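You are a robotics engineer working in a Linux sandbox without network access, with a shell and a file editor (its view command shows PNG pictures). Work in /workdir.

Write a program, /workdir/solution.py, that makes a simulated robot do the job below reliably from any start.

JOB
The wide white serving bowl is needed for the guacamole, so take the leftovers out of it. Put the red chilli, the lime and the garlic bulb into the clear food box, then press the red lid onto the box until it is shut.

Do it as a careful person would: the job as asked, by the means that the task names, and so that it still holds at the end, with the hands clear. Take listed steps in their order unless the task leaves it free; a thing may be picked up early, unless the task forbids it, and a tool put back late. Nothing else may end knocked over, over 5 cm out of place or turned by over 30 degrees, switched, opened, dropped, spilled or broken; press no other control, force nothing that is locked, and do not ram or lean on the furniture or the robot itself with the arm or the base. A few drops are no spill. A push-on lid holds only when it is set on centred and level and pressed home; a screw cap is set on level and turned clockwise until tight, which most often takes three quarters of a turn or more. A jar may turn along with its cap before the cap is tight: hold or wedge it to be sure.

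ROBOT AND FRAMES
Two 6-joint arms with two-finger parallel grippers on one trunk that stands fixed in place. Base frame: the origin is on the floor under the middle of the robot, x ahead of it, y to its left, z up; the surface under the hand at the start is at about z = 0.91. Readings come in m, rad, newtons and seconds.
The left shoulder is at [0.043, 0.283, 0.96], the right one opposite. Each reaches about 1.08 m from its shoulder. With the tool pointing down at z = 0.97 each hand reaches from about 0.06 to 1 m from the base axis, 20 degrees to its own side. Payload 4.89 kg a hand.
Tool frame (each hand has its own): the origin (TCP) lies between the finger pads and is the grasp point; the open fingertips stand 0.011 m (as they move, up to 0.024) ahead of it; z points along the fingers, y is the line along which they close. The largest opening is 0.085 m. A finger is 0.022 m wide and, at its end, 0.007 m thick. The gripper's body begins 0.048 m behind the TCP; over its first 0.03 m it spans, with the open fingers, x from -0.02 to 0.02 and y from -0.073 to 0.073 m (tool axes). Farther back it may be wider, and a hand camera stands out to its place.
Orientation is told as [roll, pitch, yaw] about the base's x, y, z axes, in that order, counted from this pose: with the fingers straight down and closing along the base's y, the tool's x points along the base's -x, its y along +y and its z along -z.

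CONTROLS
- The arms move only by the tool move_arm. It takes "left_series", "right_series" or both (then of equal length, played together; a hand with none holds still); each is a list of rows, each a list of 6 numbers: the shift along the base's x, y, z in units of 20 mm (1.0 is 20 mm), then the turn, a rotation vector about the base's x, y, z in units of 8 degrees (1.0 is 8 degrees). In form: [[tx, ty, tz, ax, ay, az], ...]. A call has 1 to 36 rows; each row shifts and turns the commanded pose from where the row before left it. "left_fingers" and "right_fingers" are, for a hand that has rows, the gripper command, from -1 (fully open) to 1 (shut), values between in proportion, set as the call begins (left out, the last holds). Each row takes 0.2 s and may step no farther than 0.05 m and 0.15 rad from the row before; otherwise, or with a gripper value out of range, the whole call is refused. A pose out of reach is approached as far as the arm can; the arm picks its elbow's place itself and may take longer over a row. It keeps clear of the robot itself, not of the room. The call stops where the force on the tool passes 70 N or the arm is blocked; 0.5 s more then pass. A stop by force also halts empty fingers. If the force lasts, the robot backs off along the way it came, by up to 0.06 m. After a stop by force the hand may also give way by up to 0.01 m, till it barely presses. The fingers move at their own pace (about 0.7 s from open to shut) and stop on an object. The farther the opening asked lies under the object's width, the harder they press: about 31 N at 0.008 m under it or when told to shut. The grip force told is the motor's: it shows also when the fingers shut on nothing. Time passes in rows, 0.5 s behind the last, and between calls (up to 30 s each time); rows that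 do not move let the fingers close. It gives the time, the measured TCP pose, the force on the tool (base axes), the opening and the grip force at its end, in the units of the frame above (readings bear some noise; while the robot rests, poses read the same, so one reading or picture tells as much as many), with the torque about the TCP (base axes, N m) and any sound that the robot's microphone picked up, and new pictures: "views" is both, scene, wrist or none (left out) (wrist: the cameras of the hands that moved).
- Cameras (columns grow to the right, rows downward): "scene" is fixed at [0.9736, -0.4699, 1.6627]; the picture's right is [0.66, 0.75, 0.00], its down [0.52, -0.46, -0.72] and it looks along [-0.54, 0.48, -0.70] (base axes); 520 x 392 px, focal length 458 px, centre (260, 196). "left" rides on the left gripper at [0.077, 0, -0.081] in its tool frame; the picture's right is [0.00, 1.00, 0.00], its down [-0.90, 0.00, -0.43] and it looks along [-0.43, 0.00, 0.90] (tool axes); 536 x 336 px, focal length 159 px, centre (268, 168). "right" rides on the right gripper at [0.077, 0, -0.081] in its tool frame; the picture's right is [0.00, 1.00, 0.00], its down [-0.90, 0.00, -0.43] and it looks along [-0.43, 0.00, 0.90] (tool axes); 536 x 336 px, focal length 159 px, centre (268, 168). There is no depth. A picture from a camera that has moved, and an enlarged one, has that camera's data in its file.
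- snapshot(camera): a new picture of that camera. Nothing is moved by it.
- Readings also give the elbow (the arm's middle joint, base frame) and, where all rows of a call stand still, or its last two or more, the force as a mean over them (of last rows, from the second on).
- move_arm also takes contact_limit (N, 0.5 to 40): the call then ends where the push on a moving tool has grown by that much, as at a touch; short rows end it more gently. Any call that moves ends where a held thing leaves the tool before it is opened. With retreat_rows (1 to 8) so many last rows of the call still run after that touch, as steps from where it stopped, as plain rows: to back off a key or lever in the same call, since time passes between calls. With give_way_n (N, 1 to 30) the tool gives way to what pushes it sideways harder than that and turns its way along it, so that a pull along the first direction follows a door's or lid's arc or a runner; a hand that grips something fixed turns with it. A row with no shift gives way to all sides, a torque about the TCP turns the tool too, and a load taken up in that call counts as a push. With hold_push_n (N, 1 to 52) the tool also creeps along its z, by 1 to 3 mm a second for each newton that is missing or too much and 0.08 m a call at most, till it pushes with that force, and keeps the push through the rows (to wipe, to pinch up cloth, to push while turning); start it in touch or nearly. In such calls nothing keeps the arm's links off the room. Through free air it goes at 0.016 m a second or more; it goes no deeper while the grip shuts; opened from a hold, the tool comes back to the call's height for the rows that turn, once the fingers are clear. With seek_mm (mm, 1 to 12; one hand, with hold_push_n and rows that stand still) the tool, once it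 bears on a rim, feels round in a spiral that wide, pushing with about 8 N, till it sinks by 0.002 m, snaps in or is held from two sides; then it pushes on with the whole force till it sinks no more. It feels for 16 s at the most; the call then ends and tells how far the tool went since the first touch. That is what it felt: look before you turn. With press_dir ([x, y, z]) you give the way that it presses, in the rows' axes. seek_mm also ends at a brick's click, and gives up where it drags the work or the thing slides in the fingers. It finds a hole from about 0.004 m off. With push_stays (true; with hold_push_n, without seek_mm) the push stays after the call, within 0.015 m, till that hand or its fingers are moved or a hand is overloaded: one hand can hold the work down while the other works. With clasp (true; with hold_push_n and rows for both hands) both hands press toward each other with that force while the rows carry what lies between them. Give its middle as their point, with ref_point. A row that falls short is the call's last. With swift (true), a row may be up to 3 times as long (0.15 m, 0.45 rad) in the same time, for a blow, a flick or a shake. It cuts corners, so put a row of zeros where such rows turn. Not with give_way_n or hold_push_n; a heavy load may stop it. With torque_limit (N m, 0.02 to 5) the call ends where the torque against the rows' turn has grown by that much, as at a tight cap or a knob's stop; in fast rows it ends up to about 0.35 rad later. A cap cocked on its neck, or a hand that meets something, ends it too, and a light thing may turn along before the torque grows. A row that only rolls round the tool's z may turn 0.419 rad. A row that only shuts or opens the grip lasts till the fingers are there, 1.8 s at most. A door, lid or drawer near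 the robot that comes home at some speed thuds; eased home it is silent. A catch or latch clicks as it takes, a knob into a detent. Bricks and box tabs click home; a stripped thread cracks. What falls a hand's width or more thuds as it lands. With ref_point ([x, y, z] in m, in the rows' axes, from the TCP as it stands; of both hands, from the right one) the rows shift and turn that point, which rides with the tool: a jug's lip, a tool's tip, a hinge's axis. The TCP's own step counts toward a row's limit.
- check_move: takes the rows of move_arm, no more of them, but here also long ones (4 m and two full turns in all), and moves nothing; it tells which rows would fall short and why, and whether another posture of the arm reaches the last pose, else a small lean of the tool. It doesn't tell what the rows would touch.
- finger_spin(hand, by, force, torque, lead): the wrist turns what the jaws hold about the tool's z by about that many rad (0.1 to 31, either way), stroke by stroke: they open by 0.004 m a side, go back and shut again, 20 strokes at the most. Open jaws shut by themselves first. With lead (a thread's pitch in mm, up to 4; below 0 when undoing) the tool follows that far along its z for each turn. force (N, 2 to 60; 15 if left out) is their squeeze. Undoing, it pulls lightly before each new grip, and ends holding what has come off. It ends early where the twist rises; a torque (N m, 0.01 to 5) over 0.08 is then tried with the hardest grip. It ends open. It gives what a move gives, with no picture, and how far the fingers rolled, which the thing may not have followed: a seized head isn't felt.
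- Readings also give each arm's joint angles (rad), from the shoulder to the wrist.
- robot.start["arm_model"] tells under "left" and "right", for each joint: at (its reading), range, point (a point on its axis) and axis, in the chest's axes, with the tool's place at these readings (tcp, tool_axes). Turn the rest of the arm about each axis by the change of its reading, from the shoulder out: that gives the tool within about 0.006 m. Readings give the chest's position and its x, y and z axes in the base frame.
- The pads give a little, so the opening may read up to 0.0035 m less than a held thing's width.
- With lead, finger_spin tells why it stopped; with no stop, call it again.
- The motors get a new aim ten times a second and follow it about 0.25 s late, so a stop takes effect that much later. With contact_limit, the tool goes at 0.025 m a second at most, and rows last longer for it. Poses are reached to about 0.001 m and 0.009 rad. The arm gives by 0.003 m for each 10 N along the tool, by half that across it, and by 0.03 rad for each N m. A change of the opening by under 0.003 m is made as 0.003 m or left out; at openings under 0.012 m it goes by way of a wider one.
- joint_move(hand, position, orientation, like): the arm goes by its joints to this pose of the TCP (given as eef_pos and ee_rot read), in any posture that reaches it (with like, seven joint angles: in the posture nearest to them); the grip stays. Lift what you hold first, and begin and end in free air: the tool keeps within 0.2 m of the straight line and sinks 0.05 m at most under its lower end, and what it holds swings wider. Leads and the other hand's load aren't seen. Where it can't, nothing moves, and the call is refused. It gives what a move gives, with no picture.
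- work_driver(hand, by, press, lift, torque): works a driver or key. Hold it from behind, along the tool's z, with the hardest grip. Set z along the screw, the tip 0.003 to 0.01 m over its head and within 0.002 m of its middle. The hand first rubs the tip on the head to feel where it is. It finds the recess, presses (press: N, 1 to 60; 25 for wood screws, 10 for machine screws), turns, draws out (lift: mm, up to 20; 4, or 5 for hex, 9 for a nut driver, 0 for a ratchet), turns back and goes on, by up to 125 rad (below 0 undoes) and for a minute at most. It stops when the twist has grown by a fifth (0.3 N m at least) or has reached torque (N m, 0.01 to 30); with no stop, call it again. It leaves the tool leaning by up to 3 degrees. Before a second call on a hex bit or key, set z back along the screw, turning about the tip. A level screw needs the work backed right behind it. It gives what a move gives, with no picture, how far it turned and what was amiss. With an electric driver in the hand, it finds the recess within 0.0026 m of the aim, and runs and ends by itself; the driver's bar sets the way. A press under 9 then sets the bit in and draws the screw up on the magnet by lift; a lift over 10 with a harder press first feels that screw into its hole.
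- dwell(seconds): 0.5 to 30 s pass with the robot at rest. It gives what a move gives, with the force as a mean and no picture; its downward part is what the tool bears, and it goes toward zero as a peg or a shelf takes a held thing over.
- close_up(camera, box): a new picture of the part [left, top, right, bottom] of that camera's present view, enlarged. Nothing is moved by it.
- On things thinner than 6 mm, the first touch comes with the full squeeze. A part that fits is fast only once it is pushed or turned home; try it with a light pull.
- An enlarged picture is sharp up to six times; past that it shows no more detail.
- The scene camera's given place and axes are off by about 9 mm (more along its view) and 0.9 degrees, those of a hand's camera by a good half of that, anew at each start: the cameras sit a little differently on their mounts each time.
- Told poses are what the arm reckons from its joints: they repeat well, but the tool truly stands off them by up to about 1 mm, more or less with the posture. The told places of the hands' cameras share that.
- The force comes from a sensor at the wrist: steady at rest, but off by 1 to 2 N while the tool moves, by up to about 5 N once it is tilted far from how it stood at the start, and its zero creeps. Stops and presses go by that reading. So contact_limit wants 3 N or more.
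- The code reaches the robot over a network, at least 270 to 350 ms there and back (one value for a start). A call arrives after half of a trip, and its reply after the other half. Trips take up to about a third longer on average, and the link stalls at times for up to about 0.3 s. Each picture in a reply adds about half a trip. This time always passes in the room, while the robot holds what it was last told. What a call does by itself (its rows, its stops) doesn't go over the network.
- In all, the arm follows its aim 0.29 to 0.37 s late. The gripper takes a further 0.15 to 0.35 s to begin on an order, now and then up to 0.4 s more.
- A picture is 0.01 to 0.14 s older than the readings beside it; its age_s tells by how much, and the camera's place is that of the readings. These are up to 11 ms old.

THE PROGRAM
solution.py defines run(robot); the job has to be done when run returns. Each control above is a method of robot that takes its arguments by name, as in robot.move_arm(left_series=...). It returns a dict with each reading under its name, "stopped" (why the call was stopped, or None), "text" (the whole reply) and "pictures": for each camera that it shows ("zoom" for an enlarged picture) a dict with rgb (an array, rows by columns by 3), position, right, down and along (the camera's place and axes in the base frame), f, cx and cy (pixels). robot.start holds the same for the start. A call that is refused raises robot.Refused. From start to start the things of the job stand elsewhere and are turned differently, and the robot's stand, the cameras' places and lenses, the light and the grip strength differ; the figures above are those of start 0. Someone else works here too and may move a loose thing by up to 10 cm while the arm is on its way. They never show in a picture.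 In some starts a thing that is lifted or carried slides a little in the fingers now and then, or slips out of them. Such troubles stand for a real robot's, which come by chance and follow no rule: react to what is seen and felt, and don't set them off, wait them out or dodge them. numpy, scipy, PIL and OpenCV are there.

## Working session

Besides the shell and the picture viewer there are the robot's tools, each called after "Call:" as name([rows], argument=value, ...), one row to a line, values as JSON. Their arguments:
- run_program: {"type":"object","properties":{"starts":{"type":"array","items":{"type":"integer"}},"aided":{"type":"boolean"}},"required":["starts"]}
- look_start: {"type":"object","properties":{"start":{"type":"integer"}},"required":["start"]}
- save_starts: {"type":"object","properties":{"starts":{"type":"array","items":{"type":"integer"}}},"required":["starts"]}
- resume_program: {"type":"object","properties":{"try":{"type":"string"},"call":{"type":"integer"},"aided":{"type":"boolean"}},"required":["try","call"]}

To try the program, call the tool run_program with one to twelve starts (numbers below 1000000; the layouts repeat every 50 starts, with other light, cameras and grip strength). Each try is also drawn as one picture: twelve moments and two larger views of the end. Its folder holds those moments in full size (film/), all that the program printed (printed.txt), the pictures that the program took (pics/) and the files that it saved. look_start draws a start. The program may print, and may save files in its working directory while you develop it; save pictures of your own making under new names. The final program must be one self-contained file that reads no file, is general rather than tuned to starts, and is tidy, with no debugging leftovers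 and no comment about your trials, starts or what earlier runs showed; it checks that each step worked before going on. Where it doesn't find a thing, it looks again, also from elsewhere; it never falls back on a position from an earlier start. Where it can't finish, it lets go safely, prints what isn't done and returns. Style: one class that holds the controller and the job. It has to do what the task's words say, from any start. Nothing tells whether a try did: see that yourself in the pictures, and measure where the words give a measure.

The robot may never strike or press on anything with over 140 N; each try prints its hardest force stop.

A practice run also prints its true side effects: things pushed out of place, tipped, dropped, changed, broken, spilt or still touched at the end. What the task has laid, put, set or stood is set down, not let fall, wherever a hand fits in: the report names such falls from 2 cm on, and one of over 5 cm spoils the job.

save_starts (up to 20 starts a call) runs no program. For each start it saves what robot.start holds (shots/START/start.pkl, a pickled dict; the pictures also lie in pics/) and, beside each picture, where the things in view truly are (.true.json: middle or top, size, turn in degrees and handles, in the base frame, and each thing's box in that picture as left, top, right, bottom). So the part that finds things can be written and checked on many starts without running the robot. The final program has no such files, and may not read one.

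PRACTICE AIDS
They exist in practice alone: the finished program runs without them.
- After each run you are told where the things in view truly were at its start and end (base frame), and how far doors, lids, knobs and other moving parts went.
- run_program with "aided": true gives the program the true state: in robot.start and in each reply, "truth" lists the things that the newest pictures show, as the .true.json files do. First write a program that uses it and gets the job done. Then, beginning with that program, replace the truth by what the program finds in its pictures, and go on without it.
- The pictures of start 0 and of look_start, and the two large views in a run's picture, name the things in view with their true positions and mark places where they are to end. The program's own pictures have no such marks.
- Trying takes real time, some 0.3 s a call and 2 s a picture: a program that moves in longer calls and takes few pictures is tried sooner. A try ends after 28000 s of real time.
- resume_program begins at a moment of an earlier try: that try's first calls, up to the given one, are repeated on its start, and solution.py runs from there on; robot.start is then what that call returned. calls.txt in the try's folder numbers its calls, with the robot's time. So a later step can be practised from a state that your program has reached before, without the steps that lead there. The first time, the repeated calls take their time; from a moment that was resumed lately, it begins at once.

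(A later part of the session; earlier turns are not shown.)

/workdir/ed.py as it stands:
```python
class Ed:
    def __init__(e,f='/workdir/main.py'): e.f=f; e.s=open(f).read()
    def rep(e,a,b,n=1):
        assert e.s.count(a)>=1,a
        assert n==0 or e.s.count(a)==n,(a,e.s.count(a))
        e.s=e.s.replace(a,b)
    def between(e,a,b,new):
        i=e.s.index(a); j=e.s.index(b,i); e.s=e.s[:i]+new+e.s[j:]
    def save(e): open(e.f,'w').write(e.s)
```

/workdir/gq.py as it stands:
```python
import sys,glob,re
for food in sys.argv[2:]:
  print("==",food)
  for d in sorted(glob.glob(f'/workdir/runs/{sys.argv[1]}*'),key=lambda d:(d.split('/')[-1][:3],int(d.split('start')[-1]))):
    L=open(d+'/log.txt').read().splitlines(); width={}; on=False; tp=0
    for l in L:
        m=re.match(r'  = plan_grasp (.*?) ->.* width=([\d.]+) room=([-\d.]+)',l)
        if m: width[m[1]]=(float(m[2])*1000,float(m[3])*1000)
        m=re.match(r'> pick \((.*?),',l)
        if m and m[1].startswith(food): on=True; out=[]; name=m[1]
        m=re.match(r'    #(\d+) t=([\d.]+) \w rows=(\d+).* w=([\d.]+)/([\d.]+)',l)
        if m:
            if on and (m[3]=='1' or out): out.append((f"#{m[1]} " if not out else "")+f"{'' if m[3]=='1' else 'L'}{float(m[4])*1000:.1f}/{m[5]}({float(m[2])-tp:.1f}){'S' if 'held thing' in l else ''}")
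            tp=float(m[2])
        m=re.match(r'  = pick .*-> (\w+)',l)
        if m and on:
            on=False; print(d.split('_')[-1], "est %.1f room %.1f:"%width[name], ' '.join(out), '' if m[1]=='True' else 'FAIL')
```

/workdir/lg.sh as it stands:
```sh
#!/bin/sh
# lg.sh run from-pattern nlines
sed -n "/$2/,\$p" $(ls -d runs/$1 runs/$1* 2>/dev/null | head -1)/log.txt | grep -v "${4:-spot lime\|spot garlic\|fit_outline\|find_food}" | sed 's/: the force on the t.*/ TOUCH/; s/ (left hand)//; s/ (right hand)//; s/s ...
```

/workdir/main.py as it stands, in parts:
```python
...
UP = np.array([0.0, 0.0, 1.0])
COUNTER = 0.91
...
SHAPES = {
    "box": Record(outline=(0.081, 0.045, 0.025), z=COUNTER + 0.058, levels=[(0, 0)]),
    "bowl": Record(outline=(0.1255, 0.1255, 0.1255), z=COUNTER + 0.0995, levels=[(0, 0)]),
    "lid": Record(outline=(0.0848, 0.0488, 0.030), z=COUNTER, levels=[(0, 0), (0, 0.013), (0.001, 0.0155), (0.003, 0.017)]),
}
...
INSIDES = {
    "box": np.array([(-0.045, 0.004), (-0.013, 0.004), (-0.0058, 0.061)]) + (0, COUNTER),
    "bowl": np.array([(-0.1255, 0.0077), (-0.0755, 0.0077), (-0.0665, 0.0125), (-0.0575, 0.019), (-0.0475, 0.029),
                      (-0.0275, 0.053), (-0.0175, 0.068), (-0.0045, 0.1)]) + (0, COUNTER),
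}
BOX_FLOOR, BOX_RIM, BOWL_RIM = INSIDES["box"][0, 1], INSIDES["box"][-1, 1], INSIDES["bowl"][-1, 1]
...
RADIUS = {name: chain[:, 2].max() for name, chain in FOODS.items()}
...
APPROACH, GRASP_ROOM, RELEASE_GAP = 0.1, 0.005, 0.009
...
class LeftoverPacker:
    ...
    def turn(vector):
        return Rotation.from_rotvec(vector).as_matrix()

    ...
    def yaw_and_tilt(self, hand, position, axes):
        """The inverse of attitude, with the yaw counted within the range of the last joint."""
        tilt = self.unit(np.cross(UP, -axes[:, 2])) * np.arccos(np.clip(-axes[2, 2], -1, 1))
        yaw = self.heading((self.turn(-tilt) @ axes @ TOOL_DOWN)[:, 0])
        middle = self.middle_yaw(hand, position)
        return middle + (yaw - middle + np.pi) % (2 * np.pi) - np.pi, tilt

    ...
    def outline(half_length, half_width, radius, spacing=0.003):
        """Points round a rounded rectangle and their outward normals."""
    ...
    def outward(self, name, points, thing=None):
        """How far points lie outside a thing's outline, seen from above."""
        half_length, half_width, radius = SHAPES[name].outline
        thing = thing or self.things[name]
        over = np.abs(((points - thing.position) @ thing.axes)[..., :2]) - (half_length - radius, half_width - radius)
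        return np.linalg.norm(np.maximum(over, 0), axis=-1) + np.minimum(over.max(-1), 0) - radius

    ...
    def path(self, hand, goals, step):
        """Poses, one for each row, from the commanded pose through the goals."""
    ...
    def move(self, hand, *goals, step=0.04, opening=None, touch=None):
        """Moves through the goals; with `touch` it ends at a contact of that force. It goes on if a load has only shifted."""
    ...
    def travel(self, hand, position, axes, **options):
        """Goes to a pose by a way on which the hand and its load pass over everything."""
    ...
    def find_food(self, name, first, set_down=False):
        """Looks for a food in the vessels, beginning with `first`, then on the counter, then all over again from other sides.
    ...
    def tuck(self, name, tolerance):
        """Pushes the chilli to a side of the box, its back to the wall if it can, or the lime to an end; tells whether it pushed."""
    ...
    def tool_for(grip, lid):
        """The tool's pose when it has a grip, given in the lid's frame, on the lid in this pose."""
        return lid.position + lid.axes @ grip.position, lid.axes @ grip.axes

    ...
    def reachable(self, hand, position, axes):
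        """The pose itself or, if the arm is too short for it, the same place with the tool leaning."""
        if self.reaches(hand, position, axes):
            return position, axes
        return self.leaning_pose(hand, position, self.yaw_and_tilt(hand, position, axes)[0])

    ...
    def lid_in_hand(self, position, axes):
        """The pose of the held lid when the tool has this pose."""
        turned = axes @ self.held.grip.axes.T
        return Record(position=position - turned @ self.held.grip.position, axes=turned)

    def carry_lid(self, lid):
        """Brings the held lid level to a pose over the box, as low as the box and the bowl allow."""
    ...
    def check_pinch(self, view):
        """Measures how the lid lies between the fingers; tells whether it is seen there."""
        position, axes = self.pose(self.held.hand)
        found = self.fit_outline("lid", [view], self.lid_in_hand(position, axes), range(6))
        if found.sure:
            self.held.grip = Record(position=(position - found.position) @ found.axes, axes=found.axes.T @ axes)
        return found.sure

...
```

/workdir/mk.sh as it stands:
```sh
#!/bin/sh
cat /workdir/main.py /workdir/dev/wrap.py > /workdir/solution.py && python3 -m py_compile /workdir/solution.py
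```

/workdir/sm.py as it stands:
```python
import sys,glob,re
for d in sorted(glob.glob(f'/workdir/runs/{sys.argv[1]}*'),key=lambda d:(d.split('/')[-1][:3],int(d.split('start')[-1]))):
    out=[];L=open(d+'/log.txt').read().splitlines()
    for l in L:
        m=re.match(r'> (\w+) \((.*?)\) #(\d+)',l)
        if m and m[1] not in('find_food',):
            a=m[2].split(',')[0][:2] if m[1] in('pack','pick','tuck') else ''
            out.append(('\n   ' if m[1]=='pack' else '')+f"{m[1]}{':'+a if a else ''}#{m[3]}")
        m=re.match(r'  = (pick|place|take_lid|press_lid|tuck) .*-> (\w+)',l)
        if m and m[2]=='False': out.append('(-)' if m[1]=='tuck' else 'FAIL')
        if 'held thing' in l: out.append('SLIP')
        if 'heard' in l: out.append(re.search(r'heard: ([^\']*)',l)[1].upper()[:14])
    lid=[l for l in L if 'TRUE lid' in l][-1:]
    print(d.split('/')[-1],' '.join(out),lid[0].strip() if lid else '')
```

```bash
cd /workdir && cat > /tmp/e3.py <<'EOF'
import sys; sys.path.insert(0,'/workdir')
from ed import Ed
e=Ed()
e.rep('''holds = [*product((0,), (0.009,), (0.013, 0.024))]''','''holds = [*product((0,), (GRASP_DEPTH[name],), (0.013, 0.024))]''')
e.rep('''holds = [*product((0.004, 0.012, 0.019, 0.026), (0.0065,), (0.01, 0.016))]''','''holds = [*product((0.004, 0.012, 0.019, 0.026), (GRASP_DEPTH[name],), (0.01, 0.016))]''')
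e.rep('''APPROACH, GRASP_ROOM, RELEASE_GAP = 0.1, 0.005, 0.009
''','''APPROACH, GRASP_ROOM, RELEASE_GAP = 0.1, 0.005, 0.009
# How far the fingertips reach past a food's middle.
GRASP_DEPTH = {"chilli": 0.0065, "lime": 0.009, "garlic bulb": 0.014}
''')
e.between('''    def carry_lid(self, lid):''','''    def check_pinch(self, view):''','''    def carry_lid(self, lid):
        """Brings the held lid level to a pose over the box; it stays low until it has to rise for the box or the bowl."""
        hand, grip = self.held.hand, self.held.grip
        start = self.lid_in_hand(*self.aim[hand])
        yaws = [self.yaw_and_tilt(hand, *self.tool_for(grip, pose))[0] for pose in (start, lid)]
        rim = self.outline(*SHAPES["lid"].outline, 0.01)[0]
        height = start.position[2] + 0.025 if start.position[2] < COUNTER + 0.004 else max(start.position[2] + 0.01, BOX_RIM + 0.015)
        goals, last = [], start
        for part in np.linspace(0, 1, 2 + int(max(np.linalg.norm(lid.position - start.position) / 0.025, abs(yaws[1] - yaws[0]) / 0.1))):
            pose = Record(position=start.position + part * (lid.position - start.position),
                          axes=self.turn((min(1, part / 0.7) - 1) * (yaws[1] - yaws[0]) * UP) @ lid.axes)
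            near = {name: self.outward(name, pose.position + rim @ pose.axes.T).min() for name in INSIDES}
            needed = BOWL_RIM + 0.015 if near["bowl"] < 0.008 else BOX_RIM + 0.015 if near["box"] < 0.025 else 0
            stations, height = [last, pose] if needed > height or part == 0 else [pose], max(height, needed)
            goals += [self.reachable(hand, *self.tool_for(grip, Record(position=np.append(at.position[:2], height), axes=at.axes))) for at in stations]
            last = pose
        self.move(hand, *goals, step=0.03)

''')
e.rep('''            box = self.things["box"]
            if not self.tuck(name, tolerance):
                break
            self.find_food(name, "box", True)
            if np.linalg.norm(self.things["box"].position - box.position) > 0.004:
                break
''','''            box, centre = self.things["box"], self.foods[name].centre
            if not self.tuck(name, tolerance):
                break
            self.find_food(name, "box", True)
            if np.linalg.norm(self.things["box"].position - box.position) > 0.004 or np.linalg.norm(self.foods[name].centre - centre) < 0.003:
                break
''')
e.rep('''        if not np.isfinite(push.cost):
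            return False
        self.travel(hand, push.over''','''        if not np.isfinite(push.cost) or push.above > 0.6 * RADIUS[name]:
            return False
        self.travel(hand, push.over''')
e.rep('''best = Record(cost=cost, way=way, over=over, start=start, end=end, axes=axes, opening=opening)''','''best = Record(cost=cost, way=way, over=over, start=start, end=end, axes=axes, opening=opening, above=heights[k] - food.centre[2])''')
e.save()
EOF
python3 /tmp/e3.py && ./mk.sh && grep -h "plan_tuck" runs/060_*/log.txt | sed 's/.*plan_tuck \(\w*\).*cost=\([0-9.inf]*\).*start=\[[^,]*,[^,]*, \([0-9.]*\)\].*z=\(\[.*\]\)).*/\1 \2 \3 \4/' | sort | awk '{print $1,$2,$3,$6}' | tr '\n' ';'
```

```text
chilli 0.9110 0.94 -1.0];chilli 0.9111 0.94 -1.0];chilli 0.9133 0.94 -1.0];chilli 0.9149 0.94 -1.0];chilli 0.9151 0.9418 -1.0];chilli 0.9152 0.94 -1.0];chilli 0.9159 0.94 -1.0];chilli 0.9160 0.94 -1.0];chilli 0.9161 0.941 -0.99];chilli 0.9162 0.94 -1.0];chilli 0.9265 0.9473 -0.99];chilli 0.9273 0.9468 -0.98];chilli 0.9284 0.941 -0.99];chilli 0.9757 0.959 -0.98];chilli 0.9759 0.9559 -0.98];chilli 0.9764 0.956 -0.98];chilli 0.9766 0.9597 -0.98];chilli 0.9771 0.9597 -0.98];chilli 0.9778 0.9564 -0.98];chilli 1.0161 0.9665 -0.99];chilli 1.0188 0.9645 -0.91];chilli 1.0861 0.9811 -0.91];chilli 1.1105 0.9904 -0.91];chilli 1.1227 0.9904 -0.91];chilli 1.1236 0.9912 -0.91];chilli 1.1245 0.9912 -0.91];lime 0.9301 0.9536 -1.0];lime 0.9306 0.9536 -1.0];lime 0.9320 0.9536 -1.0];lime 0.9321 0.9536 -1.0];lime 0.9321 0.9536 -1.0];lime 0.9322 0.9536 -1.0];lime 0.9324 0.9536 -1.0];lime 0.9327 0.9536 -1.0];lime 0.9334 0.9536 -1.0];lime 0.9336 0.9536 -1.0];lime 0.9340 0.9536 -1.0];lime 0.9343 0.9535 -0.99];
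```

```bash
cd /workdir && cat > /tmp/e4.py <<'EOF'
import sys; sys.path.insert(0,'/workdir')
from ed import Ed
e=Ed()
e.rep('''        height = start.position[2] + 0.025 if start.position[2] < COUNTER + 0.004 else max(start.position[2] + 0.01, BOX_RIM + 0.015)
''','''        height = COUNTER + 0.025 if start.position[2] < COUNTER + 0.004 else max(start.position[2], BOX_RIM + 0.015)
''')
e.rep('''            near = {name: self.outward(name, pose.position + rim @ pose.axes.T).min() for name in INSIDES}
            needed = BOWL_RIM + 0.015 if near["bowl"] < 0.008 else BOX_RIM + 0.015 if near["box"] < 0.025 else 0
''','''            box_gap, bowl_gap = (self.outward(name, pose.position + rim @ pose.axes.T).min() for name in ("box", "bowl"))
            needed = BOWL_RIM + 0.015 if bowl_gap < 0.008 else BOX_RIM + 0.015 if box_gap < 0.025 or bowl_gap < 0.06 else 0
''')
e.save()
EOF
python3 /tmp/e4.py && ./mk.sh
```

```text
(no output)
```

Call:
run_program(starts=[0,12,15,16,19,21,20,22,23,24,25,26], aided=true)

```text
start 0: the program ran to its end; ended at 328 s after 144 calls; force stops 0; side effects: none; picture: runs/061_start0/film.png
truly, at the start (base frame, m): chilli middle [0.694, 0.204, 0.928], turned -108.0 degrees; food box middle [0.652, -0.096, 0.94], turned 95.0 degrees; lime middle [0.665, 0.227, 0.941], turned -34.0 degrees; garlic bulb middle [0.645, 0.183, 0.948], turned -41.0 degrees; lid middle [0.63, -0.341, 0.918], turned -90.0 degrees; serving bowl middle [0.69, 0.2, 0.96], turned -90.0 degrees; black phone middle [0.828, -0.254, 0.914], turned -85.0 degrees
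truly, at the end (base frame, m): chilli middle [0.674, -0.086, 0.923], turned -84.0 degrees; food box middle [0.652, -0.096, 0.94], turned 95.0 degrees; lime middle [0.644, -0.128, 0.942], turned 152.0 degrees; garlic bulb middle [0.635, -0.056, 0.934], turned 143.0 degrees; potato masher middle [0.71, 0.57, 0.94], turned -90.0 degrees
sim time 327.8 calls 144

start 12: the program ran to its end; ended at 340 s after 158 calls; force stops 0; side effects: none; picture: runs/061_start12/film.png
truly, at the start (base frame, m): chilli middle [0.744, 0.254, 0.928], turned -108.0 degrees; food box middle [0.547, -0.1, 0.94], turned 100.0 degrees; lime middle [0.715, 0.277, 0.941], turned -34.0 degrees; garlic bulb middle [0.695, 0.233, 0.948], turned -41.0 degrees; serving bowl middle [0.74, 0.25, 0.96], turned -90.0 degrees
truly, at the end (base frame, m): chilli middle [0.574, -0.11, 0.922], turned -79.0 degrees; food box middle [0.549, -0.112, 0.94], turned 102.0 degrees; lime middle [0.548, -0.136, 0.937], turned 0.0 degrees; garlic bulb middle [0.545, -0.087, 0.942], turned -30.0 degrees; potato masher middle [0.76, 0.62, 0.94], turned -90.0 degrees
truly, parts that move: fourth worktop cupboard drawer slides from 0 (shut) to 340 (open) mm: 0 at the start, 0 to 0 on the way, 0 at the end; third worktop cupboard drawer slides from 0 (shut) to 340 (open) mm: 0 at the start, 0 to 0 on the way, 0 at the end
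sim time 339.9 calls 158

start 15: the program ran to its end; ended at 326 s after 145 calls; force stops 0; side effects: none; picture: runs/061_start15/film.png
truly, at the start (base frame, m): chilli middle [0.694, 0.154, 0.928], turned -108.0 degrees; food box middle [0.746, -0.08, 0.94], turned 96.0 degrees; lime middle [0.665, 0.177, 0.941], turned -34.0 degrees; garlic bulb middle [0.645, 0.133, 0.948], turned -41.0 degrees; serving bowl middle [0.69, 0.15, 0.96], turned -90.0 degrees; lid middle [0.466, -0.26, 0.918], turned -90.0 degrees; potato masher middle [0.71, 0.52, 0.94], turned -90.0 degrees
truly, at the end (base frame, m): chilli middle [0.771, -0.083, 0.922], turned -85.0 degrees; food box middle [0.747, -0.082, 0.94], turned 96.0 degrees; lime middle [0.744, -0.116, 0.94], turned -176.0 degrees; garlic bulb middle [0.738, -0.049, 0.943], turned 139.0 degrees; potato masher middle [0.71, 0.52, 0.94], turned -90.0 degrees
sim time 325.5 calls 145

start 16: the program ran to its end; ended at 273 s after 126 calls; force stops 0; side effects: none; picture: runs/061_start16/film.png
truly, at the start (base frame, m): chilli middle [0.644, 0.204, 0.928], turned -108.0 degrees; food box middle [0.579, -0.05, 0.94], turned -3.0 degrees; lime middle [0.615, 0.227, 0.941], turned -34.0 degrees; garlic bulb middle [0.595, 0.183, 0.948], turned -41.0 degrees; lid middle [0.492, -0.21, 0.918], turned -90.0 degrees; serving bowl middle [0.64, 0.2, 0.96], turned -90.0 degrees
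truly, at the end (base frame, m): chilli middle [0.584, -0.074, 0.921], turned 176.0 degrees; food box middle [0.579, -0.05, 0.94], turned -3.0 degrees; lime middle [0.54, -0.037, 0.937], turned -122.0 degrees; garlic bulb middle [0.614, -0.054, 0.943], turned 68.0 degrees; potato masher middle [0.66, 0.57, 0.94], turned -90.0 degrees; fork middle [0.74, 0.57, 0.921], turned -90.0 degrees
sim time 273.3 calls 126

start 19: the program ran to its end; ended at 316 s after 141 calls; force stops 0; side effects: none; picture: runs/061_start19/film.png
truly, at the start (base frame, m): chilli middle [0.694, 0.204, 0.928], turned -108.0 degrees; food box middle [0.69, -0.049, 0.94], turned -166.0 degrees; lime middle [0.665, 0.227, 0.941], turned -34.0 degrees; garlic bulb middle [0.645, 0.183, 0.948], turned -41.0 degrees; serving bowl middle [0.69, 0.2, 0.96], turned -90.0 degrees; lid middle [0.689, -0.21, 0.918], turned -90.0 degrees
truly, at the end (base frame, m): chilli middle [0.695, -0.075, 0.922], turned -160.0 degrees; food box middle [0.687, -0.053, 0.94], turned -165.0 degrees; lime middle [0.656, -0.055, 0.938], turned 103.0 degrees; garlic bulb middle [0.721, -0.038, 0.944], turned 81.0 degrees; potato masher middle [0.71, 0.57, 0.94], turned -90.0 degrees
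sim time 315.4 calls 141

start 21: the program ran to its end; ended at 473 s after 191 calls; force stops 0; side effects: none; picture: runs/061_start21/film.png
truly, at the start (base frame, m): chilli middle [0.744, 0.154, 0.928], turned -108.0 degrees; food box middle [0.8, -0.128, 0.94], turned 10.0 degrees; lime middle [0.715, 0.177, 0.941], turned -34.0 degrees; garlic bulb middle [0.695, 0.133, 0.948], turned -41.0 degrees; lid middle [0.649, -0.26, 0.918], turned -90.0 degrees; black phone middle [0.878, -0.304, 0.914], turned -85.0 degrees; fourth worktop cupboard drawer middle [0.685, -0.42, 0.761], slid to 0.0 (shut 0.0, open 0.34)
truly, at the end (base frame, m): chilli middle [0.807, -0.101, 0.922], turned -175.0 degrees; food box middle [0.802, -0.126, 0.94], turned 10.0 degrees; lime middle [0.767, -0.141, 0.937], turned 72.0 degrees; garlic bulb middle [0.831, -0.125, 0.941], turned -87.0 degrees; potato masher middle [0.76, 0.52, 0.94], turned -90.0 degrees
truly, parts that move: fourth worktop cupboard drawer slides from 0 (shut) to 340 (open) mm: 0 at the start, 0 to 0 on the way, 0 at the end
sim time 473.1 calls 191

start 20: the program ran to its end; ended at 318 s after 152 calls; force stops 0; side effects: none; picture: runs/061_start20/film.png
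truly, at the start (base frame, m): chilli middle [0.644, 0.204, 0.928], turned -108.0 degrees; food box middle [0.559, -0.085, 0.94], turned -109.0 degrees; lime middle [0.615, 0.227, 0.941], turned -34.0 degrees; garlic bulb middle [0.595, 0.183, 0.948], turned -41.0 degrees; serving bowl middle [0.64, 0.2, 0.96], turned -90.0 degrees
truly, at the end (base frame, m): chilli middle [0.578, -0.1, 0.922], turned -102.0 degrees; food box middle [0.556, -0.095, 0.94], turned -107.0 degrees; lime middle [0.543, -0.117, 0.937], turned -26.0 degrees; garlic bulb middle [0.565, -0.056, 0.943], turned 147.0 degrees; potato masher middle [0.66, 0.57, 0.94], turned -90.0 degrees
sim time 317.8 calls 152

start 22: the program ran to its end; ended at 312 s after 134 calls; force stops 0; side effects: none; picture: runs/061_start22/film.png
truly, at the start (base frame, m): chilli middle [0.644, 0.204, 0.928], turned -108.0 degrees; food box middle [0.742, -0.067, 0.94], turned 68.0 degrees; lime middle [0.615, 0.227, 0.941], turned -34.0 degrees; garlic bulb middle [0.595, 0.183, 0.948], turned -41.0 degrees; lid middle [0.58, -0.171, 0.918], turned -90.0 degrees; serving bowl middle [0.64, 0.2, 0.96], turned -90.0 degrees; black phone middle [0.778, -0.254, 0.914], turned -85.0 degrees; potato masher middle [0.66, 0.57, 0.94], turned -90.0 degrees
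truly, at the end (base frame, m): chilli middle [0.76, -0.085, 0.923], turned -111.0 degrees; food box middle [0.739, -0.075, 0.94], turned 68.0 degrees; lime middle [0.724, -0.096, 0.937], turned -7.0 degrees; garlic bulb middle [0.729, -0.053, 0.938], turned 111.0 degrees
sim time 311.3 calls 134

start 23: the program ran to its end; ended at 308 s after 134 calls; force stops 0; side effects: none; picture: runs/061_start23/film.png
truly, at the start (base frame, m): chilli middle [0.694, 0.204, 0.928], turned -108.0 degrees; food box middle [0.529, -0.097, 0.94], turned -169.0 degrees; lime middle [0.665, 0.227, 0.941], turned -34.0 degrees; garlic bulb middle [0.645, 0.183, 0.948], turned -41.0 degrees; lid middle [0.712, -0.21, 0.918], turned -90.0 degrees; serving bowl middle [0.69, 0.2, 0.96], turned -90.0 degrees
truly, at the end (base frame, m): chilli middle [0.521, -0.125, 0.922], turned -173.0 degrees; food box middle [0.521, -0.099, 0.94], turned -169.0 degrees; lime middle [0.495, -0.099, 0.938], turned 99.0 degrees; garlic bulb middle [0.562, -0.086, 0.943], turned 52.0 degrees; potato masher middle [0.71, 0.57, 0.94], turned -90.0 degrees
sim time 308.0 calls 134

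start 24: the program ran to its end; ended at 320 s after 145 calls; force stops 0; side effects: none; picture: runs/061_start24/film.png
truly, at the start (base frame, m): chilli middle [0.644, 0.204, 0.928], turned -108.0 degrees; food box middle [0.43, -0.097, 0.94], turned 6.0 degrees; lime middle [0.615, 0.227, 0.941], turned -34.0 degrees; garlic bulb middle [0.595, 0.183, 0.948], turned -41.0 degrees; serving bowl middle [0.64, 0.2, 0.96], turned -90.0 degrees; lid middle [0.58, -0.324, 0.918], turned -90.0 degrees
truly, at the end (base frame, m): chilli middle [0.439, -0.118, 0.922], turned -166.0 degrees; food box middle [0.43, -0.097, 0.94], turned 7.0 degrees; lime middle [0.401, -0.094, 0.937], turned 99.0 degrees; garlic bulb middle [0.46, -0.09, 0.944], turned 29.0 degrees; potato masher middle [0.66, 0.57, 0.94], turned -90.0 degrees
truly, parts that move: third worktop cupboard drawer slides from 0 (shut) to 340 (open) mm: 0 at the start, 0 to 0 on the way, 0 at the end; fourth worktop cupboard drawer slides from 0 (shut) to 340 (open) mm: 0 at the start, 0 to 0 on the way, 0 at the end
sim time 319.4 calls 145

start 25: the program ran to its end; ended at 313 s after 147 calls; force stops 0; side effects: none; picture: runs/061_start25/film.png
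truly, at the start (base frame, m): chilli middle [0.744, 0.204, 0.928], turned -108.0 degrees; food box middle [0.664, -0.063, 0.94], turned 142.0 degrees; lime middle [0.715, 0.227, 0.941], turned -34.0 degrees; garlic bulb middle [0.695, 0.183, 0.948], turned -41.0 degrees; serving bowl middle [0.74, 0.2, 0.96], turned -90.0 degrees
truly, at the end (base frame, m): chilli middle [0.646, -0.08, 0.922], turned 150.0 degrees; food box middle [0.657, -0.06, 0.94], turned 144.0 degrees; lime middle [0.64, -0.04, 0.938], turned 53.0 degrees; garlic bulb middle [0.681, -0.073, 0.941], turned -143.0 degrees; potato masher middle [0.76, 0.57, 0.94], turned -90.0 degrees
truly, parts that move: third worktop cupboard drawer slides from 0 (shut) to 340 (open) mm: 0 at the start, 0 to 0 on the way, 0 at the end; fourth worktop cupboard drawer slides from 0 (shut) to 340 (open) mm: 0 at the start, 0 to 0 on the way, 0 at the end
sim time 312.6 calls 147

start 26: the program ran to its end; ended at 329 s after 153 calls; force stops 0; side effects: none; picture: runs/061_start26/film.png
truly, at the start (base frame, m): chilli middle [0.694, 0.204, 0.928], turned -108.0 degrees; food box middle [0.661, -0.046, 0.94], turned 65.0 degrees; lime middle [0.665, 0.227, 0.941], turned -34.0 degrees; garlic bulb middle [0.645, 0.183, 0.948], turned -41.0 degrees
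truly, at the end (base frame, m): chilli middle [0.673, -0.074, 0.922], turned -120.0 degrees; food box middle [0.653, -0.057, 0.94], turned 64.0 degrees; lime middle [0.639, -0.074, 0.937], turned -29.0 degrees; garlic bulb middle [0.669, -0.019, 0.947], turned 107.0 degrees
truly, parts that move: third worktop cupboard drawer slides from 0 (shut) to 340 (open) mm: 0 at the start, 0 to 0 on the way, 0 at the end; fourth worktop cupboard drawer slides from 0 (shut) to 340 (open) mm: 0 at the start, 0 to 0 on the way, 0 at the end
sim time 329.0 calls 153
```

```bash
cd /workdir; python3 sm.py 061 | cut -c1-500; python3 pq.py 061; python3 hq.py 061; python3 gq.py 061 garlic | cut -c1-170
```

```text
061_start0 
   pack:ch#9 set_aside#12 pick:ga#12 THUD pick:ch#28 place#36 tuck:ch#49 (-) 
   pack:li#49 pick:li#52 place#60 tuck:li#73 tuck:li#81 (-) 
   pack:ga#81 pick:ga#84 place#94 take_lid#110 lay_lid#116 SLIP take_lid#126 lay_lid#132 press_lid#140 SNAP TRUE lid ([0.652, -0.096, 0.969], -85.0, 0)
061_start12 
   pack:ch#9 set_aside#12 pick:ga#12 pick:ch#28 place#36 tuck:ch#49 tuck:ch#57 (-) 
   pack:li#57 pick:li#60 place#68 tuck:li#81 
   pack:ga#89 pick:ga#92 place#100 take_lid#140 lay_lid#146 press_lid#154 SNAP TRUE lid ([0.549, -0.112, 0.969], -78.0, 0)
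061_start15 
   pack:ch#9 set_aside#13 pick:ga#13 pick:ch#28 place#36 tuck:ch#49 tuck:ch#57 (-) 
   pack:li#57 pick:li#60 place#68 tuck:li#82 tuck:li#92 (-) 
   pack:ga#92 pick:ga#95 place#103 take_lid#119 lay_lid#125 SLIP take_lid#128 lay_lid#134 press_lid#141 SNAP TRUE lid ([0.747, -0.082, 0.969], -84.0, 0)
061_start16 
   pack:ch#9 set_aside#12 pick:ga#12 pick:ch#28 place#36 tuck:ch#49 (-) 
   pack:li#49 pick:li#52 place#60 tuck:li#73 tuck:li#81 (-) 
   pack:ga#81 pick:ga#84 place#92 take_lid#108 lay_lid#114 press_lid#122 SNAP TRUE lid ([0.579, -0.05, 0.969], -3.0, 0)
061_start19 
   pack:ch#9 set_aside#12 pick:ga#12 pick:ch#28 place#36 tuck:ch#49 (-) 
   pack:li#49 pick:li#52 place#60 tuck:li#73 tuck:li#81 (-) 
   pack:ga#81 pick:ga#84 place#92 take_lid#108 lay_lid#114 SLIP take_lid#117 lay_lid#123 nudge_lid#130 press_lid#137 SNAP TRUE lid ([0.687, -0.053, 0.969], -166.0, 0)
061_start20 
   pack:ch#9 set_aside#12 pick:ga#12 pick:ch#28 place#36 tuck:ch#49 
   pack:li#57 pick:li#60 place#68 tuck:li#81 
   pack:ga#89 pick:ga#92 place#100 take_lid#134 lay_lid#140 press_lid#148 SNAP TRUE lid ([0.556, -0.095, 0.969], -107.0, 0)
061_start21 
   pack:ch#9 set_aside#13 pick:ga#13 pick:ch#28 place#37 tuck:ch#51 tuck:ch#61 
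   pack:li#71 pick:li#74 place#83 tuck:li#97 tuck:li#107 (-) 
   pack:ga#107 pick:ga#110 place#118 take_lid#134 lay_lid#140 SLIP take_lid#147 lay_lid#153 SLIP take_lid#156 FAIL take_lid#166 lay_lid#172 nudge_lid#180 press_lid#187 SNAP TRUE lid ([0.802, -0.126, 0.969], -170.0, 0)
061_start22 
   pack:ch#9 set_aside#12 pick:ga#12 pick:ch#28 place#36 tuck:ch#49 tuck:ch#57 (-) 
   pack:li#57 pick:li#60 place#68 tuck:li#81 
   pack:ga#89 pick:ga#92 place#100 take_lid#117 lay_lid#123 press_lid#130 SNAP TRUE lid ([0.739, -0.075, 0.969], -112.0, 0)
061_start23 
   pack:ch#9 set_aside#12 pick:ga#12 pick:ch#28 place#36 tuck:ch#49 tuck:ch#57 (-) 
   pack:li#57 pick:li#60 place#68 tuck:li#81 
   pack:ga#89 pick:ga#92 place#100 take_lid#116 lay_lid#122 press_lid#130 SNAP TRUE lid ([0.521, -0.099, 0.969], -168.0, 0)
061_start24 
   pack:ch#9 set_aside#12 pick:ga#12 pick:ch#28 place#36 tuck:ch#49 tuck:ch#57 (-) 
   pack:li#57 pick:li#60 place#68 tuck:li#81 tuck:li#89 (-) 
   pack:ga#89 pick:ga#92 FAIL pick:ga#99 place#107 take_lid#124 lay_lid#130 press_lid#141 SNAP TRUE lid ([0.43, -0.097, 0.969], 7.0, 0)
061_start25 
   pack:ch#9 set_aside#12 pick:ga#12 pick:ch#28 place#36 tuck:ch#49 tuck:ch#57 (-) 
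   pack:li#57 pick:li#60 place#68 tuck:li#81 
   pack:ga#89 pick:ga#92 place#100 take_lid#122 lay_lid#128 nudge_lid#136 press_lid#143 SNAP TRUE lid ([0.657, -0.06, 0.969], -36.0, 0)
061_start26 
   pack:ch#9 set_aside#12 pick:ga#12 pick:ch#28 place#36 tuck:ch#49 tuck:ch#57 (-) 
   pack:li#57 pick:li#60 place#68 tuck:li#81 
   pack:ga#89 pick:ga#92 place#100 take_lid#127 lay_lid#133 SLIP take_lid#136 lay_lid#142 press_lid#149 SNAP TRUE lid ([0.653, -0.057, 0.969], -116.0, 0)
start0 li x=20 y=-6 fall=13 perch=13 | ga x=-26 y=-6 fall=9 perch=9 | bow->wall 0.9 | ch=(-8,24,923) | li=(31,-9,942) | ga=(-42,-13,934)
start12 li x=14 y=-6 fall=0 perch=0 | ga x=-30 y=4 fall=18 perch=2 | bow->wall 0.4 | ch=(3,25,922) | li=(23,-6,937) | ga=(-25,1,942)
start15 li x=26 y=-6 fall=0 perch=0 | ga x=-24 y=-0 fall=2 perch=0 | bow->wall 0.5 | ch=(4,24,922) | li=(33,-7,940) | ga=(-32,-3,943)
start16 li x=12 y=8 fall=14 perch=14 | ga x=-20 y=4 fall=7 perch=7 | bow->wall 0.9 | ch=(-6,25,921) | li=(39,-10,937) | ga=(-35,3,943)
start19 li x=30 y=-6 fall=0 perch=0 | ga x=-28 y=-0 fall=16 perch=3 | bow->wall 0.6 | ch=(-2,22,922) | li=(31,-6,938) | ga=(-37,-6,944)
start20 li x=22 y=-6 fall=2 perch=0 | ga x=-32 y=-2 fall=20 perch=1 | bow->wall 0.5 | ch=(-2,24,922) | li=(25,-5,937) | ga=(-41,-3,943)
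start21 li x=16 y=-8 fall=2 perch=2 | ga x=-26 y=-6 fall=13 perch=0 | bow->wall 0.9 | ch=(-10,23,922) | li=(37,-10,937) | ga=(-28,-5,942)
start22 li x=12 y=-6 fall=0 perch=0 | ga x=-36 y=-0 fall=19 perch=0 | bow->wall 0.5 | ch=(2,24,923) | li=(26,-5,937) | ga=(-17,-17,938)
start23 li x=26 y=-6 fall=0 perch=0 | ga x=-28 y=4 fall=13 perch=1 | bow->wall 0.4 | ch=(4,24,922) | li=(25,-6,938) | ga=(-40,-3,944)
start24 li x=26 y=-6 fall=2 perch=0 | ga x=-24 y=2 fall=11 perch=9 | bow->wall 0.3 | ch=(-6,22,922) | li=(29,-5,937) | ga=(-30,-4,945)
start25 li x=18 y=-6 fall=0 perch=0 | ga x=-34 y=-4 fall=10 perch=1 | bow->wall 0.5 | ch=(-3,23,922) | li=(26,-6,938) | ga=(-26,-4,941)
start26 li x=12 y=-6 fall=4 perch=2 | ga x=-44 y=-2 fall=19 perch=0 | bow->wall 0.6 | ch=(6,25,922) | li=(21,-6,937) | ga=(-42,-3,947)
061_start0 ga:z0=9,18N #23(2,0,-2) | li:z0=9,12N #66(-3,-1,1) | li:z0=30,31N OUT#117
061_start12 ga:z0=4,20N #114(-2,-1,1) #130(-3,-2,-2)
061_start15 ch:z0=13,21N #37(0,2,1) | li:z0=29,42N OUT#126 | li:z0=29,42N #135(-0,1,3)
061_start16 ch:z0=14,13N #36(0,2,-1)
061_start19 ga:z0=7,17N #23(3,2,-1) | li:z0=29,22N OUT#115
061_start20 ga:z0=6,24N #23(3,1,-0) | ch:z0=14,16N #36(-0,1,3)
061_start21 ga:z0=9,22N #119(-2,2,3) | li:z0=29,23N OUT#143 | li:z0=29,23N OUT#154
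061_start22 ch:z0=14,12N #36(1,1,2)
061_start23 ga:z0=7,21N #23(3,1,-1)
061_start24 ga:z0=7,19N #23(3,-1,-1) | ch:z0=15,18N #38(1,2,2)
061_start25 
061_start26 ch:z0=13,17N #36(-0,1,3) | ga:z0=4,21N #101(0,-1,2) #109(-1,-2,5) | li:z0=29,37N OUT#134
== garlic
start0 est 52.0 room 3.4: #18 58.3/0.1(1.6) 58.3/0.0(1.2) 56.3/18.3(1.6) L56.3/17.8(2.7) 
start0 est 52.0 room 5.1: #89 58.0/0.1(1.7) 58.0/0.1(1.1) 50.8/1.2(1.6) 50.8/0.9(1.2) 50.8/12.5(1.6) L50.8/12.1(2.8) 
start12 est 52.0 room 4.8: #17 58.4/0.1(1.5) 58.4/0.1(1.1) 56.0/26.4(1.6) L56.0/26.4(2.8) 
start12 est 52.0 room 4.6: #97 58.0/0.0(1.6) 58.0/0.0(1.2) 55.2/19.7(1.5) L55.2/19.9(2.8) 
start15 est 52.0 room 2.1: #18 58.3/0.1(1.5) 58.3/0.1(1.1) 56.0/24.8(2.1) L56.0/24.5(2.7) 
start15 est 52.0 room 3.9: #100 57.6/0.1(1.5) 57.6/0.1(1.1) 55.3/24.0(1.6) L55.3/24.4(2.7) 
start16 est 52.0 room 3.4: #18 58.5/0.1(1.6) 58.5/0.2(1.1) 56.2/14.8(1.6) L56.2/14.8(2.8) 
start16 est 52.0 room 2.1: #89 58.5/0.0(1.5) 58.5/0.0(1.1) 56.6/14.3(1.6) L56.6/14.8(2.8) 
start19 est 52.0 room 4.7: #18 58.5/0.0(1.6) 58.5/0.0(1.2) 55.9/17.1(1.6) L55.9/16.8(2.8) 
start19 est 52.0 room 4.4: #89 57.8/0.1(1.8) 57.8/0.1(1.2) 55.5/12.8(2.3) L55.5/12.3(2.8) 
start20 est 52.0 room 4.7: #18 58.4/0.1(1.5) 58.4/0.0(1.2) 56.0/24.0(1.7) L56.0/24.6(2.8) 
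start20 est 52.0 room 5.1: #97 58.0/0.1(1.6) 58.0/0.0(1.1) 56.4/25.2(1.6) L56.4/24.6(2.7) 
start21 est 52.0 room 3.0: #18 58.9/1.2(1.8) 58.9/1.0(1.2) 55.7/16.9(1.7) L55.7/14.0(2.8) 
start21 est 52.0 room 3.5: #115 58.4/0.1(1.5) 58.4/0.0(1.2) 56.8/22.4(1.5) L56.8/22.5(2.8) 
start22 est 52.0 room 4.2: #18 58.4/0.2(1.5) 58.4/0.1(1.2) 56.1/11.8(2.2) L56.1/12.1(2.8) 
start22 est 52.0 room 4.1: #97 58.0/0.1(1.6) 58.0/0.0(1.1) 56.1/12.6(2.4) L56.1/11.4(2.8) 
start23 est 52.0 room 4.7: #18 58.4/0.1(1.6) 58.4/0.0(1.3) 55.9/20.7(1.6) L55.9/21.5(2.8) 
start23 est 52.0 room 3.6: #97 58.0/0.1(1.6) 58.0/0.1(1.2) 55.9/20.5(1.6) L55.9/20.7(2.9) 
start24 est 52.0 room 4.7: #18 58.5/0.1(1.6) 58.5/0.1(1.2) 55.9/19.3(1.6) L55.9/19.0(2.8) 
start24 est 52.0 room 3.6:  FAIL
start24 est 52.0 room 4.3: #104 58.0/0.1(1.8) 58.0/0.0(1.2) 54.9/12.8(1.6) L54.9/12.2(2.8) 
start25 est 52.0 room 4.9: #18 58.3/0.0(1.8) 58.3/0.1(1.2) 55.2/14.3(2.1) L55.2/15.2(2.7) 
start25 est 52.0 room 3.1: #97 58.0/0.1(1.5) 58.0/0.1(1.1) 55.9/19.1(1.7) L55.9/18.9(2.8) 
start26 est 52.0 room 3.6: #18 58.3/0.1(1.6) 58.3/0.1(1.2) 56.0/22.2(2.2) L56.0/21.6(2.8) 
start26 est 52.0 room 3.4: #97 58.3/0.2(1.6) 58.3/0.1(1.2) 55.3/20.8(1.6) L55.3/20.7(2.7) 
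```

```bash
cd /workdir && for s in 0 15 19 21 26; do echo == $s; ./lg.sh 061_start$s "> take_lid" 90 "spot\|fit_outline\|rough_lid\|plan_pinch\|off_seat\|TRUE [cglf]i\|TRUE ch\|TRUE ga\|TRUE fo" | grep -B6 "held thing" | cut -c1-160; done; cat dev/pinchtest.py | head -70
```

```text
== 0
#113 t=254.6 r rows=1 [0.588, -0.341, 0.9928] [0.0, 0.003, 1.571] w=0.0236/0.0 F=[0.2, 0.5, -0.3]  
#114 t=257.1 r rows=8 [0.5883, -0.3411, 0.9564] [0.0, 0.003, 1.571] w=0.0236/0.2 F=[-0.2, 0.6, 0.3]  
#115 t=260.1 r rows=11 [0.5883, -0.3409, 0.9476] [0.0, 0.003, 1.571] w=0.0236/0.0 F=[0.8, 0.1, 1.1] row 11: the force on thet 
#116 t=261.7 r rows=1 [0.5883, -0.3409, 0.948] [0.0, 0.003, 1.571] w=0.0121/30.9 F=[0.6, -0.1, 0.9]  
= take_lid  -> True
> lay_lid (0) #116
#117 t=265.1 r rows=15 [0.6178, -0.1361, 1.0234] [0.002, -0.001, 1.655] w=0.0/24.9 F=[0.4, 0.7, 0.4] row 13: the held thing le 
== 15
#122 t=276.3 r rows=1 [0.5073, -0.2586, 0.9926] [0.001, 0.0, 1.569] w=0.0239/0.1 F=[0.5, 0.6, 0.7]  
#123 t=278.8 r rows=8 [0.507, -0.2583, 0.9563] [0.001, 0.0, 1.569] w=0.0239/0.0 F=[0.3, 0.4, 0.5]  
#124 t=281.8 r rows=11 [0.5077, -0.2583, 0.9469] [0.001, 0.0, 1.569] w=0.0239/0.0 F=[0.1, 0.5, 1.1] row 11: the force on thet 
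#125 t=283.3 r rows=1 [0.5077, -0.2582, 0.9473] [0.001, 0.0, 1.569] w=0.0121/41.9 F=[0.4, 0.3, 1.5]  
= take_lid  -> True
> lay_lid (0) #125
#126 t=285.6 r rows=18 [0.6096, -0.1801, 0.9725] [0.002, 0.009, 1.633] w=0.0/33.5 F=[0.5, 0.5, 0.5] row 8: the held thing lee 
== 19
#111 t=248.3 r rows=1 [0.643, -0.2084, 0.9925] [-0.002, -0.002, 1.573] w=0.0236/0.1 F=[0.5, 0.7, 0.8]  
#112 t=250.9 r rows=8 [0.6435, -0.2086, 0.9554] [-0.002, -0.002, 1.573] w=0.0236/0.0 F=[-0.3, 0.5, 0.4]  
#113 t=253.8 r rows=11 [0.6431, -0.2084, 0.9462] [-0.002, -0.002, 1.573] w=0.0236/0.2 F=[0.2, 0.3, 0.7] row 10: the force on thet 
#114 t=255.6 r rows=1 [0.6431, -0.2083, 0.9466] [-0.002, -0.002, 1.573] w=0.0122/21.9 F=[0.0, 0.4, 1.1]  
= take_lid  -> True
> lay_lid (0) #114
#115 t=257.3 r rows=18 [0.6441, -0.2, 1.0237] [-0.004, 0.0, 1.494] w=0.0/18.3 F=[-0.1, -0.1, -0.5] row 5: the held thing lee 
== 21
#140 t=362.0 r rows=1 [0.6027, -0.259, 0.9471] [0.002, 0.002, 1.571] w=0.012/23.1 F=[0.3, 0.1, 1.7]  
= take_lid  -> True
> lay_lid (0) #140
#141 t=366.8 r rows=19 [0.8114, -0.1004, 1.0233] [0.005, 0.007, 0.173] w=0.012/23.0 F=[-0.1, -0.5, -0.8]  
grip [0.0011, 0.043, 0.0343] [ 0.1  -0.11 -2.41]
= check_pinch  -> True
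#143 t=368.9 r rows=5 [0.795, -0.086, 1.0201] [-0.033, -0.005, 0.183] w=0.0/18.3 F=[-0.2, -0.9, 0.5] row 3: the held thing lee 
--
#150 t=382.1 r rows=1 [0.8238, -0.2113, 1.0324] [0.815, -0.011, 0.246] w=0.024/0.1 F=[-1.3, 0.4, -0.1]  
#151 t=384.7 r rows=8 [0.8172, -0.1851, 1.0073] [0.812, -0.012, 0.248] w=0.024/0.0 F=[-0.6, 0.0, -0.1]  
#152 t=387.4 r rows=9 [0.8164, -0.1801, 1.0026] [0.81, -0.012, 0.248] w=0.024/0.0 F=[-1.1, 0.0, 0.6] row 9 TOUCH
#153 t=389.0 r rows=1 [0.8165, -0.1803, 1.0027] [0.812, -0.012, 0.248] w=0.012/22.6 F=[-1.2, -0.1, 0.4]  
= take_lid  -> True
> lay_lid (0) #153
#154 t=392.1 r rows=10 [0.8133, -0.1003, 1.023] [0.005, -0.006, 0.178] w=0.0/19.4 F=[-0.5, -0.9, 0.8] row 10: the held thing le 
== 26
#130 t=279.4 r rows=1 [0.5881, -0.3055, 0.9918] [-0.004, 0.002, 1.564] w=0.0236/0.1 F=[0.2, 0.2, 0.3]  
#131 t=282.0 r rows=8 [0.5881, -0.3054, 0.9557] [-0.004, 0.002, 1.564] w=0.0236/0.1 F=[0.0, 0.2, 0.8]  
#132 t=285.0 r rows=11 [0.5883, -0.3054, 0.9469] [-0.004, 0.002, 1.564] w=0.0239/0.0 F=[-0.1, 0.1, 1.5] row 11: the force on thet 
#133 t=286.7 r rows=1 [0.5884, -0.3054, 0.9471] [-0.005, 0.002, 1.564] w=0.0121/36.9 F=[0.2, 0.2, 1.2]  
= take_lid  -> True
> lay_lid (0) #133
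#134 t=288.3 r rows=15 [0.5938, -0.2663, 0.9728] [-0.003, 0.004, 1.478] w=0.0/29.4 F=[-0.4, 0.2, 0.5] row 4: the held thing lee 

def _pinch_test(self):
    self.look_around()
    self.park("left")
    for asked in (0.0, 0.006, 0.0, 0.008):
        pinch = self.plan_pinch(self.locate("lid", "right"), 0)
        hand = pinch.hand
        orig = self.set_fingers
        self.set_fingers = lambda h, o: orig(h, asked if o == 0 else o)
        ok = self.take_lid(pinch)
        self.set_fingers = orig
        print("asked", asked, "took", ok, self.grip_force(hand), self.opening(hand))
        for k in range(6):
            if not self.still_holding():
                print("   lost", self.robot.t); break
            if self.check_pinch(self.view(hand, self.snapshot(hand))):
                g = self.held.grip
                print("   ", self.robot.t, _fmt(g.position), np.round(np.degrees(Rotation.from_matrix(g.axes @ TOOL_DOWN).as_euler("ZYX")), 2), self.opening(hand), self.grip_force(hand))
            p, a = self.aim[hand]
            self.move(hand, (p + 0.03 * UP, self.turn(0.15 * UP) @ a), (p, a), (p + 0.03 * UP, self.turn(-0.15 * UP) @ a), (p, a), step=0.015)
        if self.still_holding():
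            self.move(hand, self.held.taken_at, step=0.004, touch=3)
            self.release()
            self.shift(hand, 0.04 * UP)
LeftoverPacker.run = _pinch_test
```

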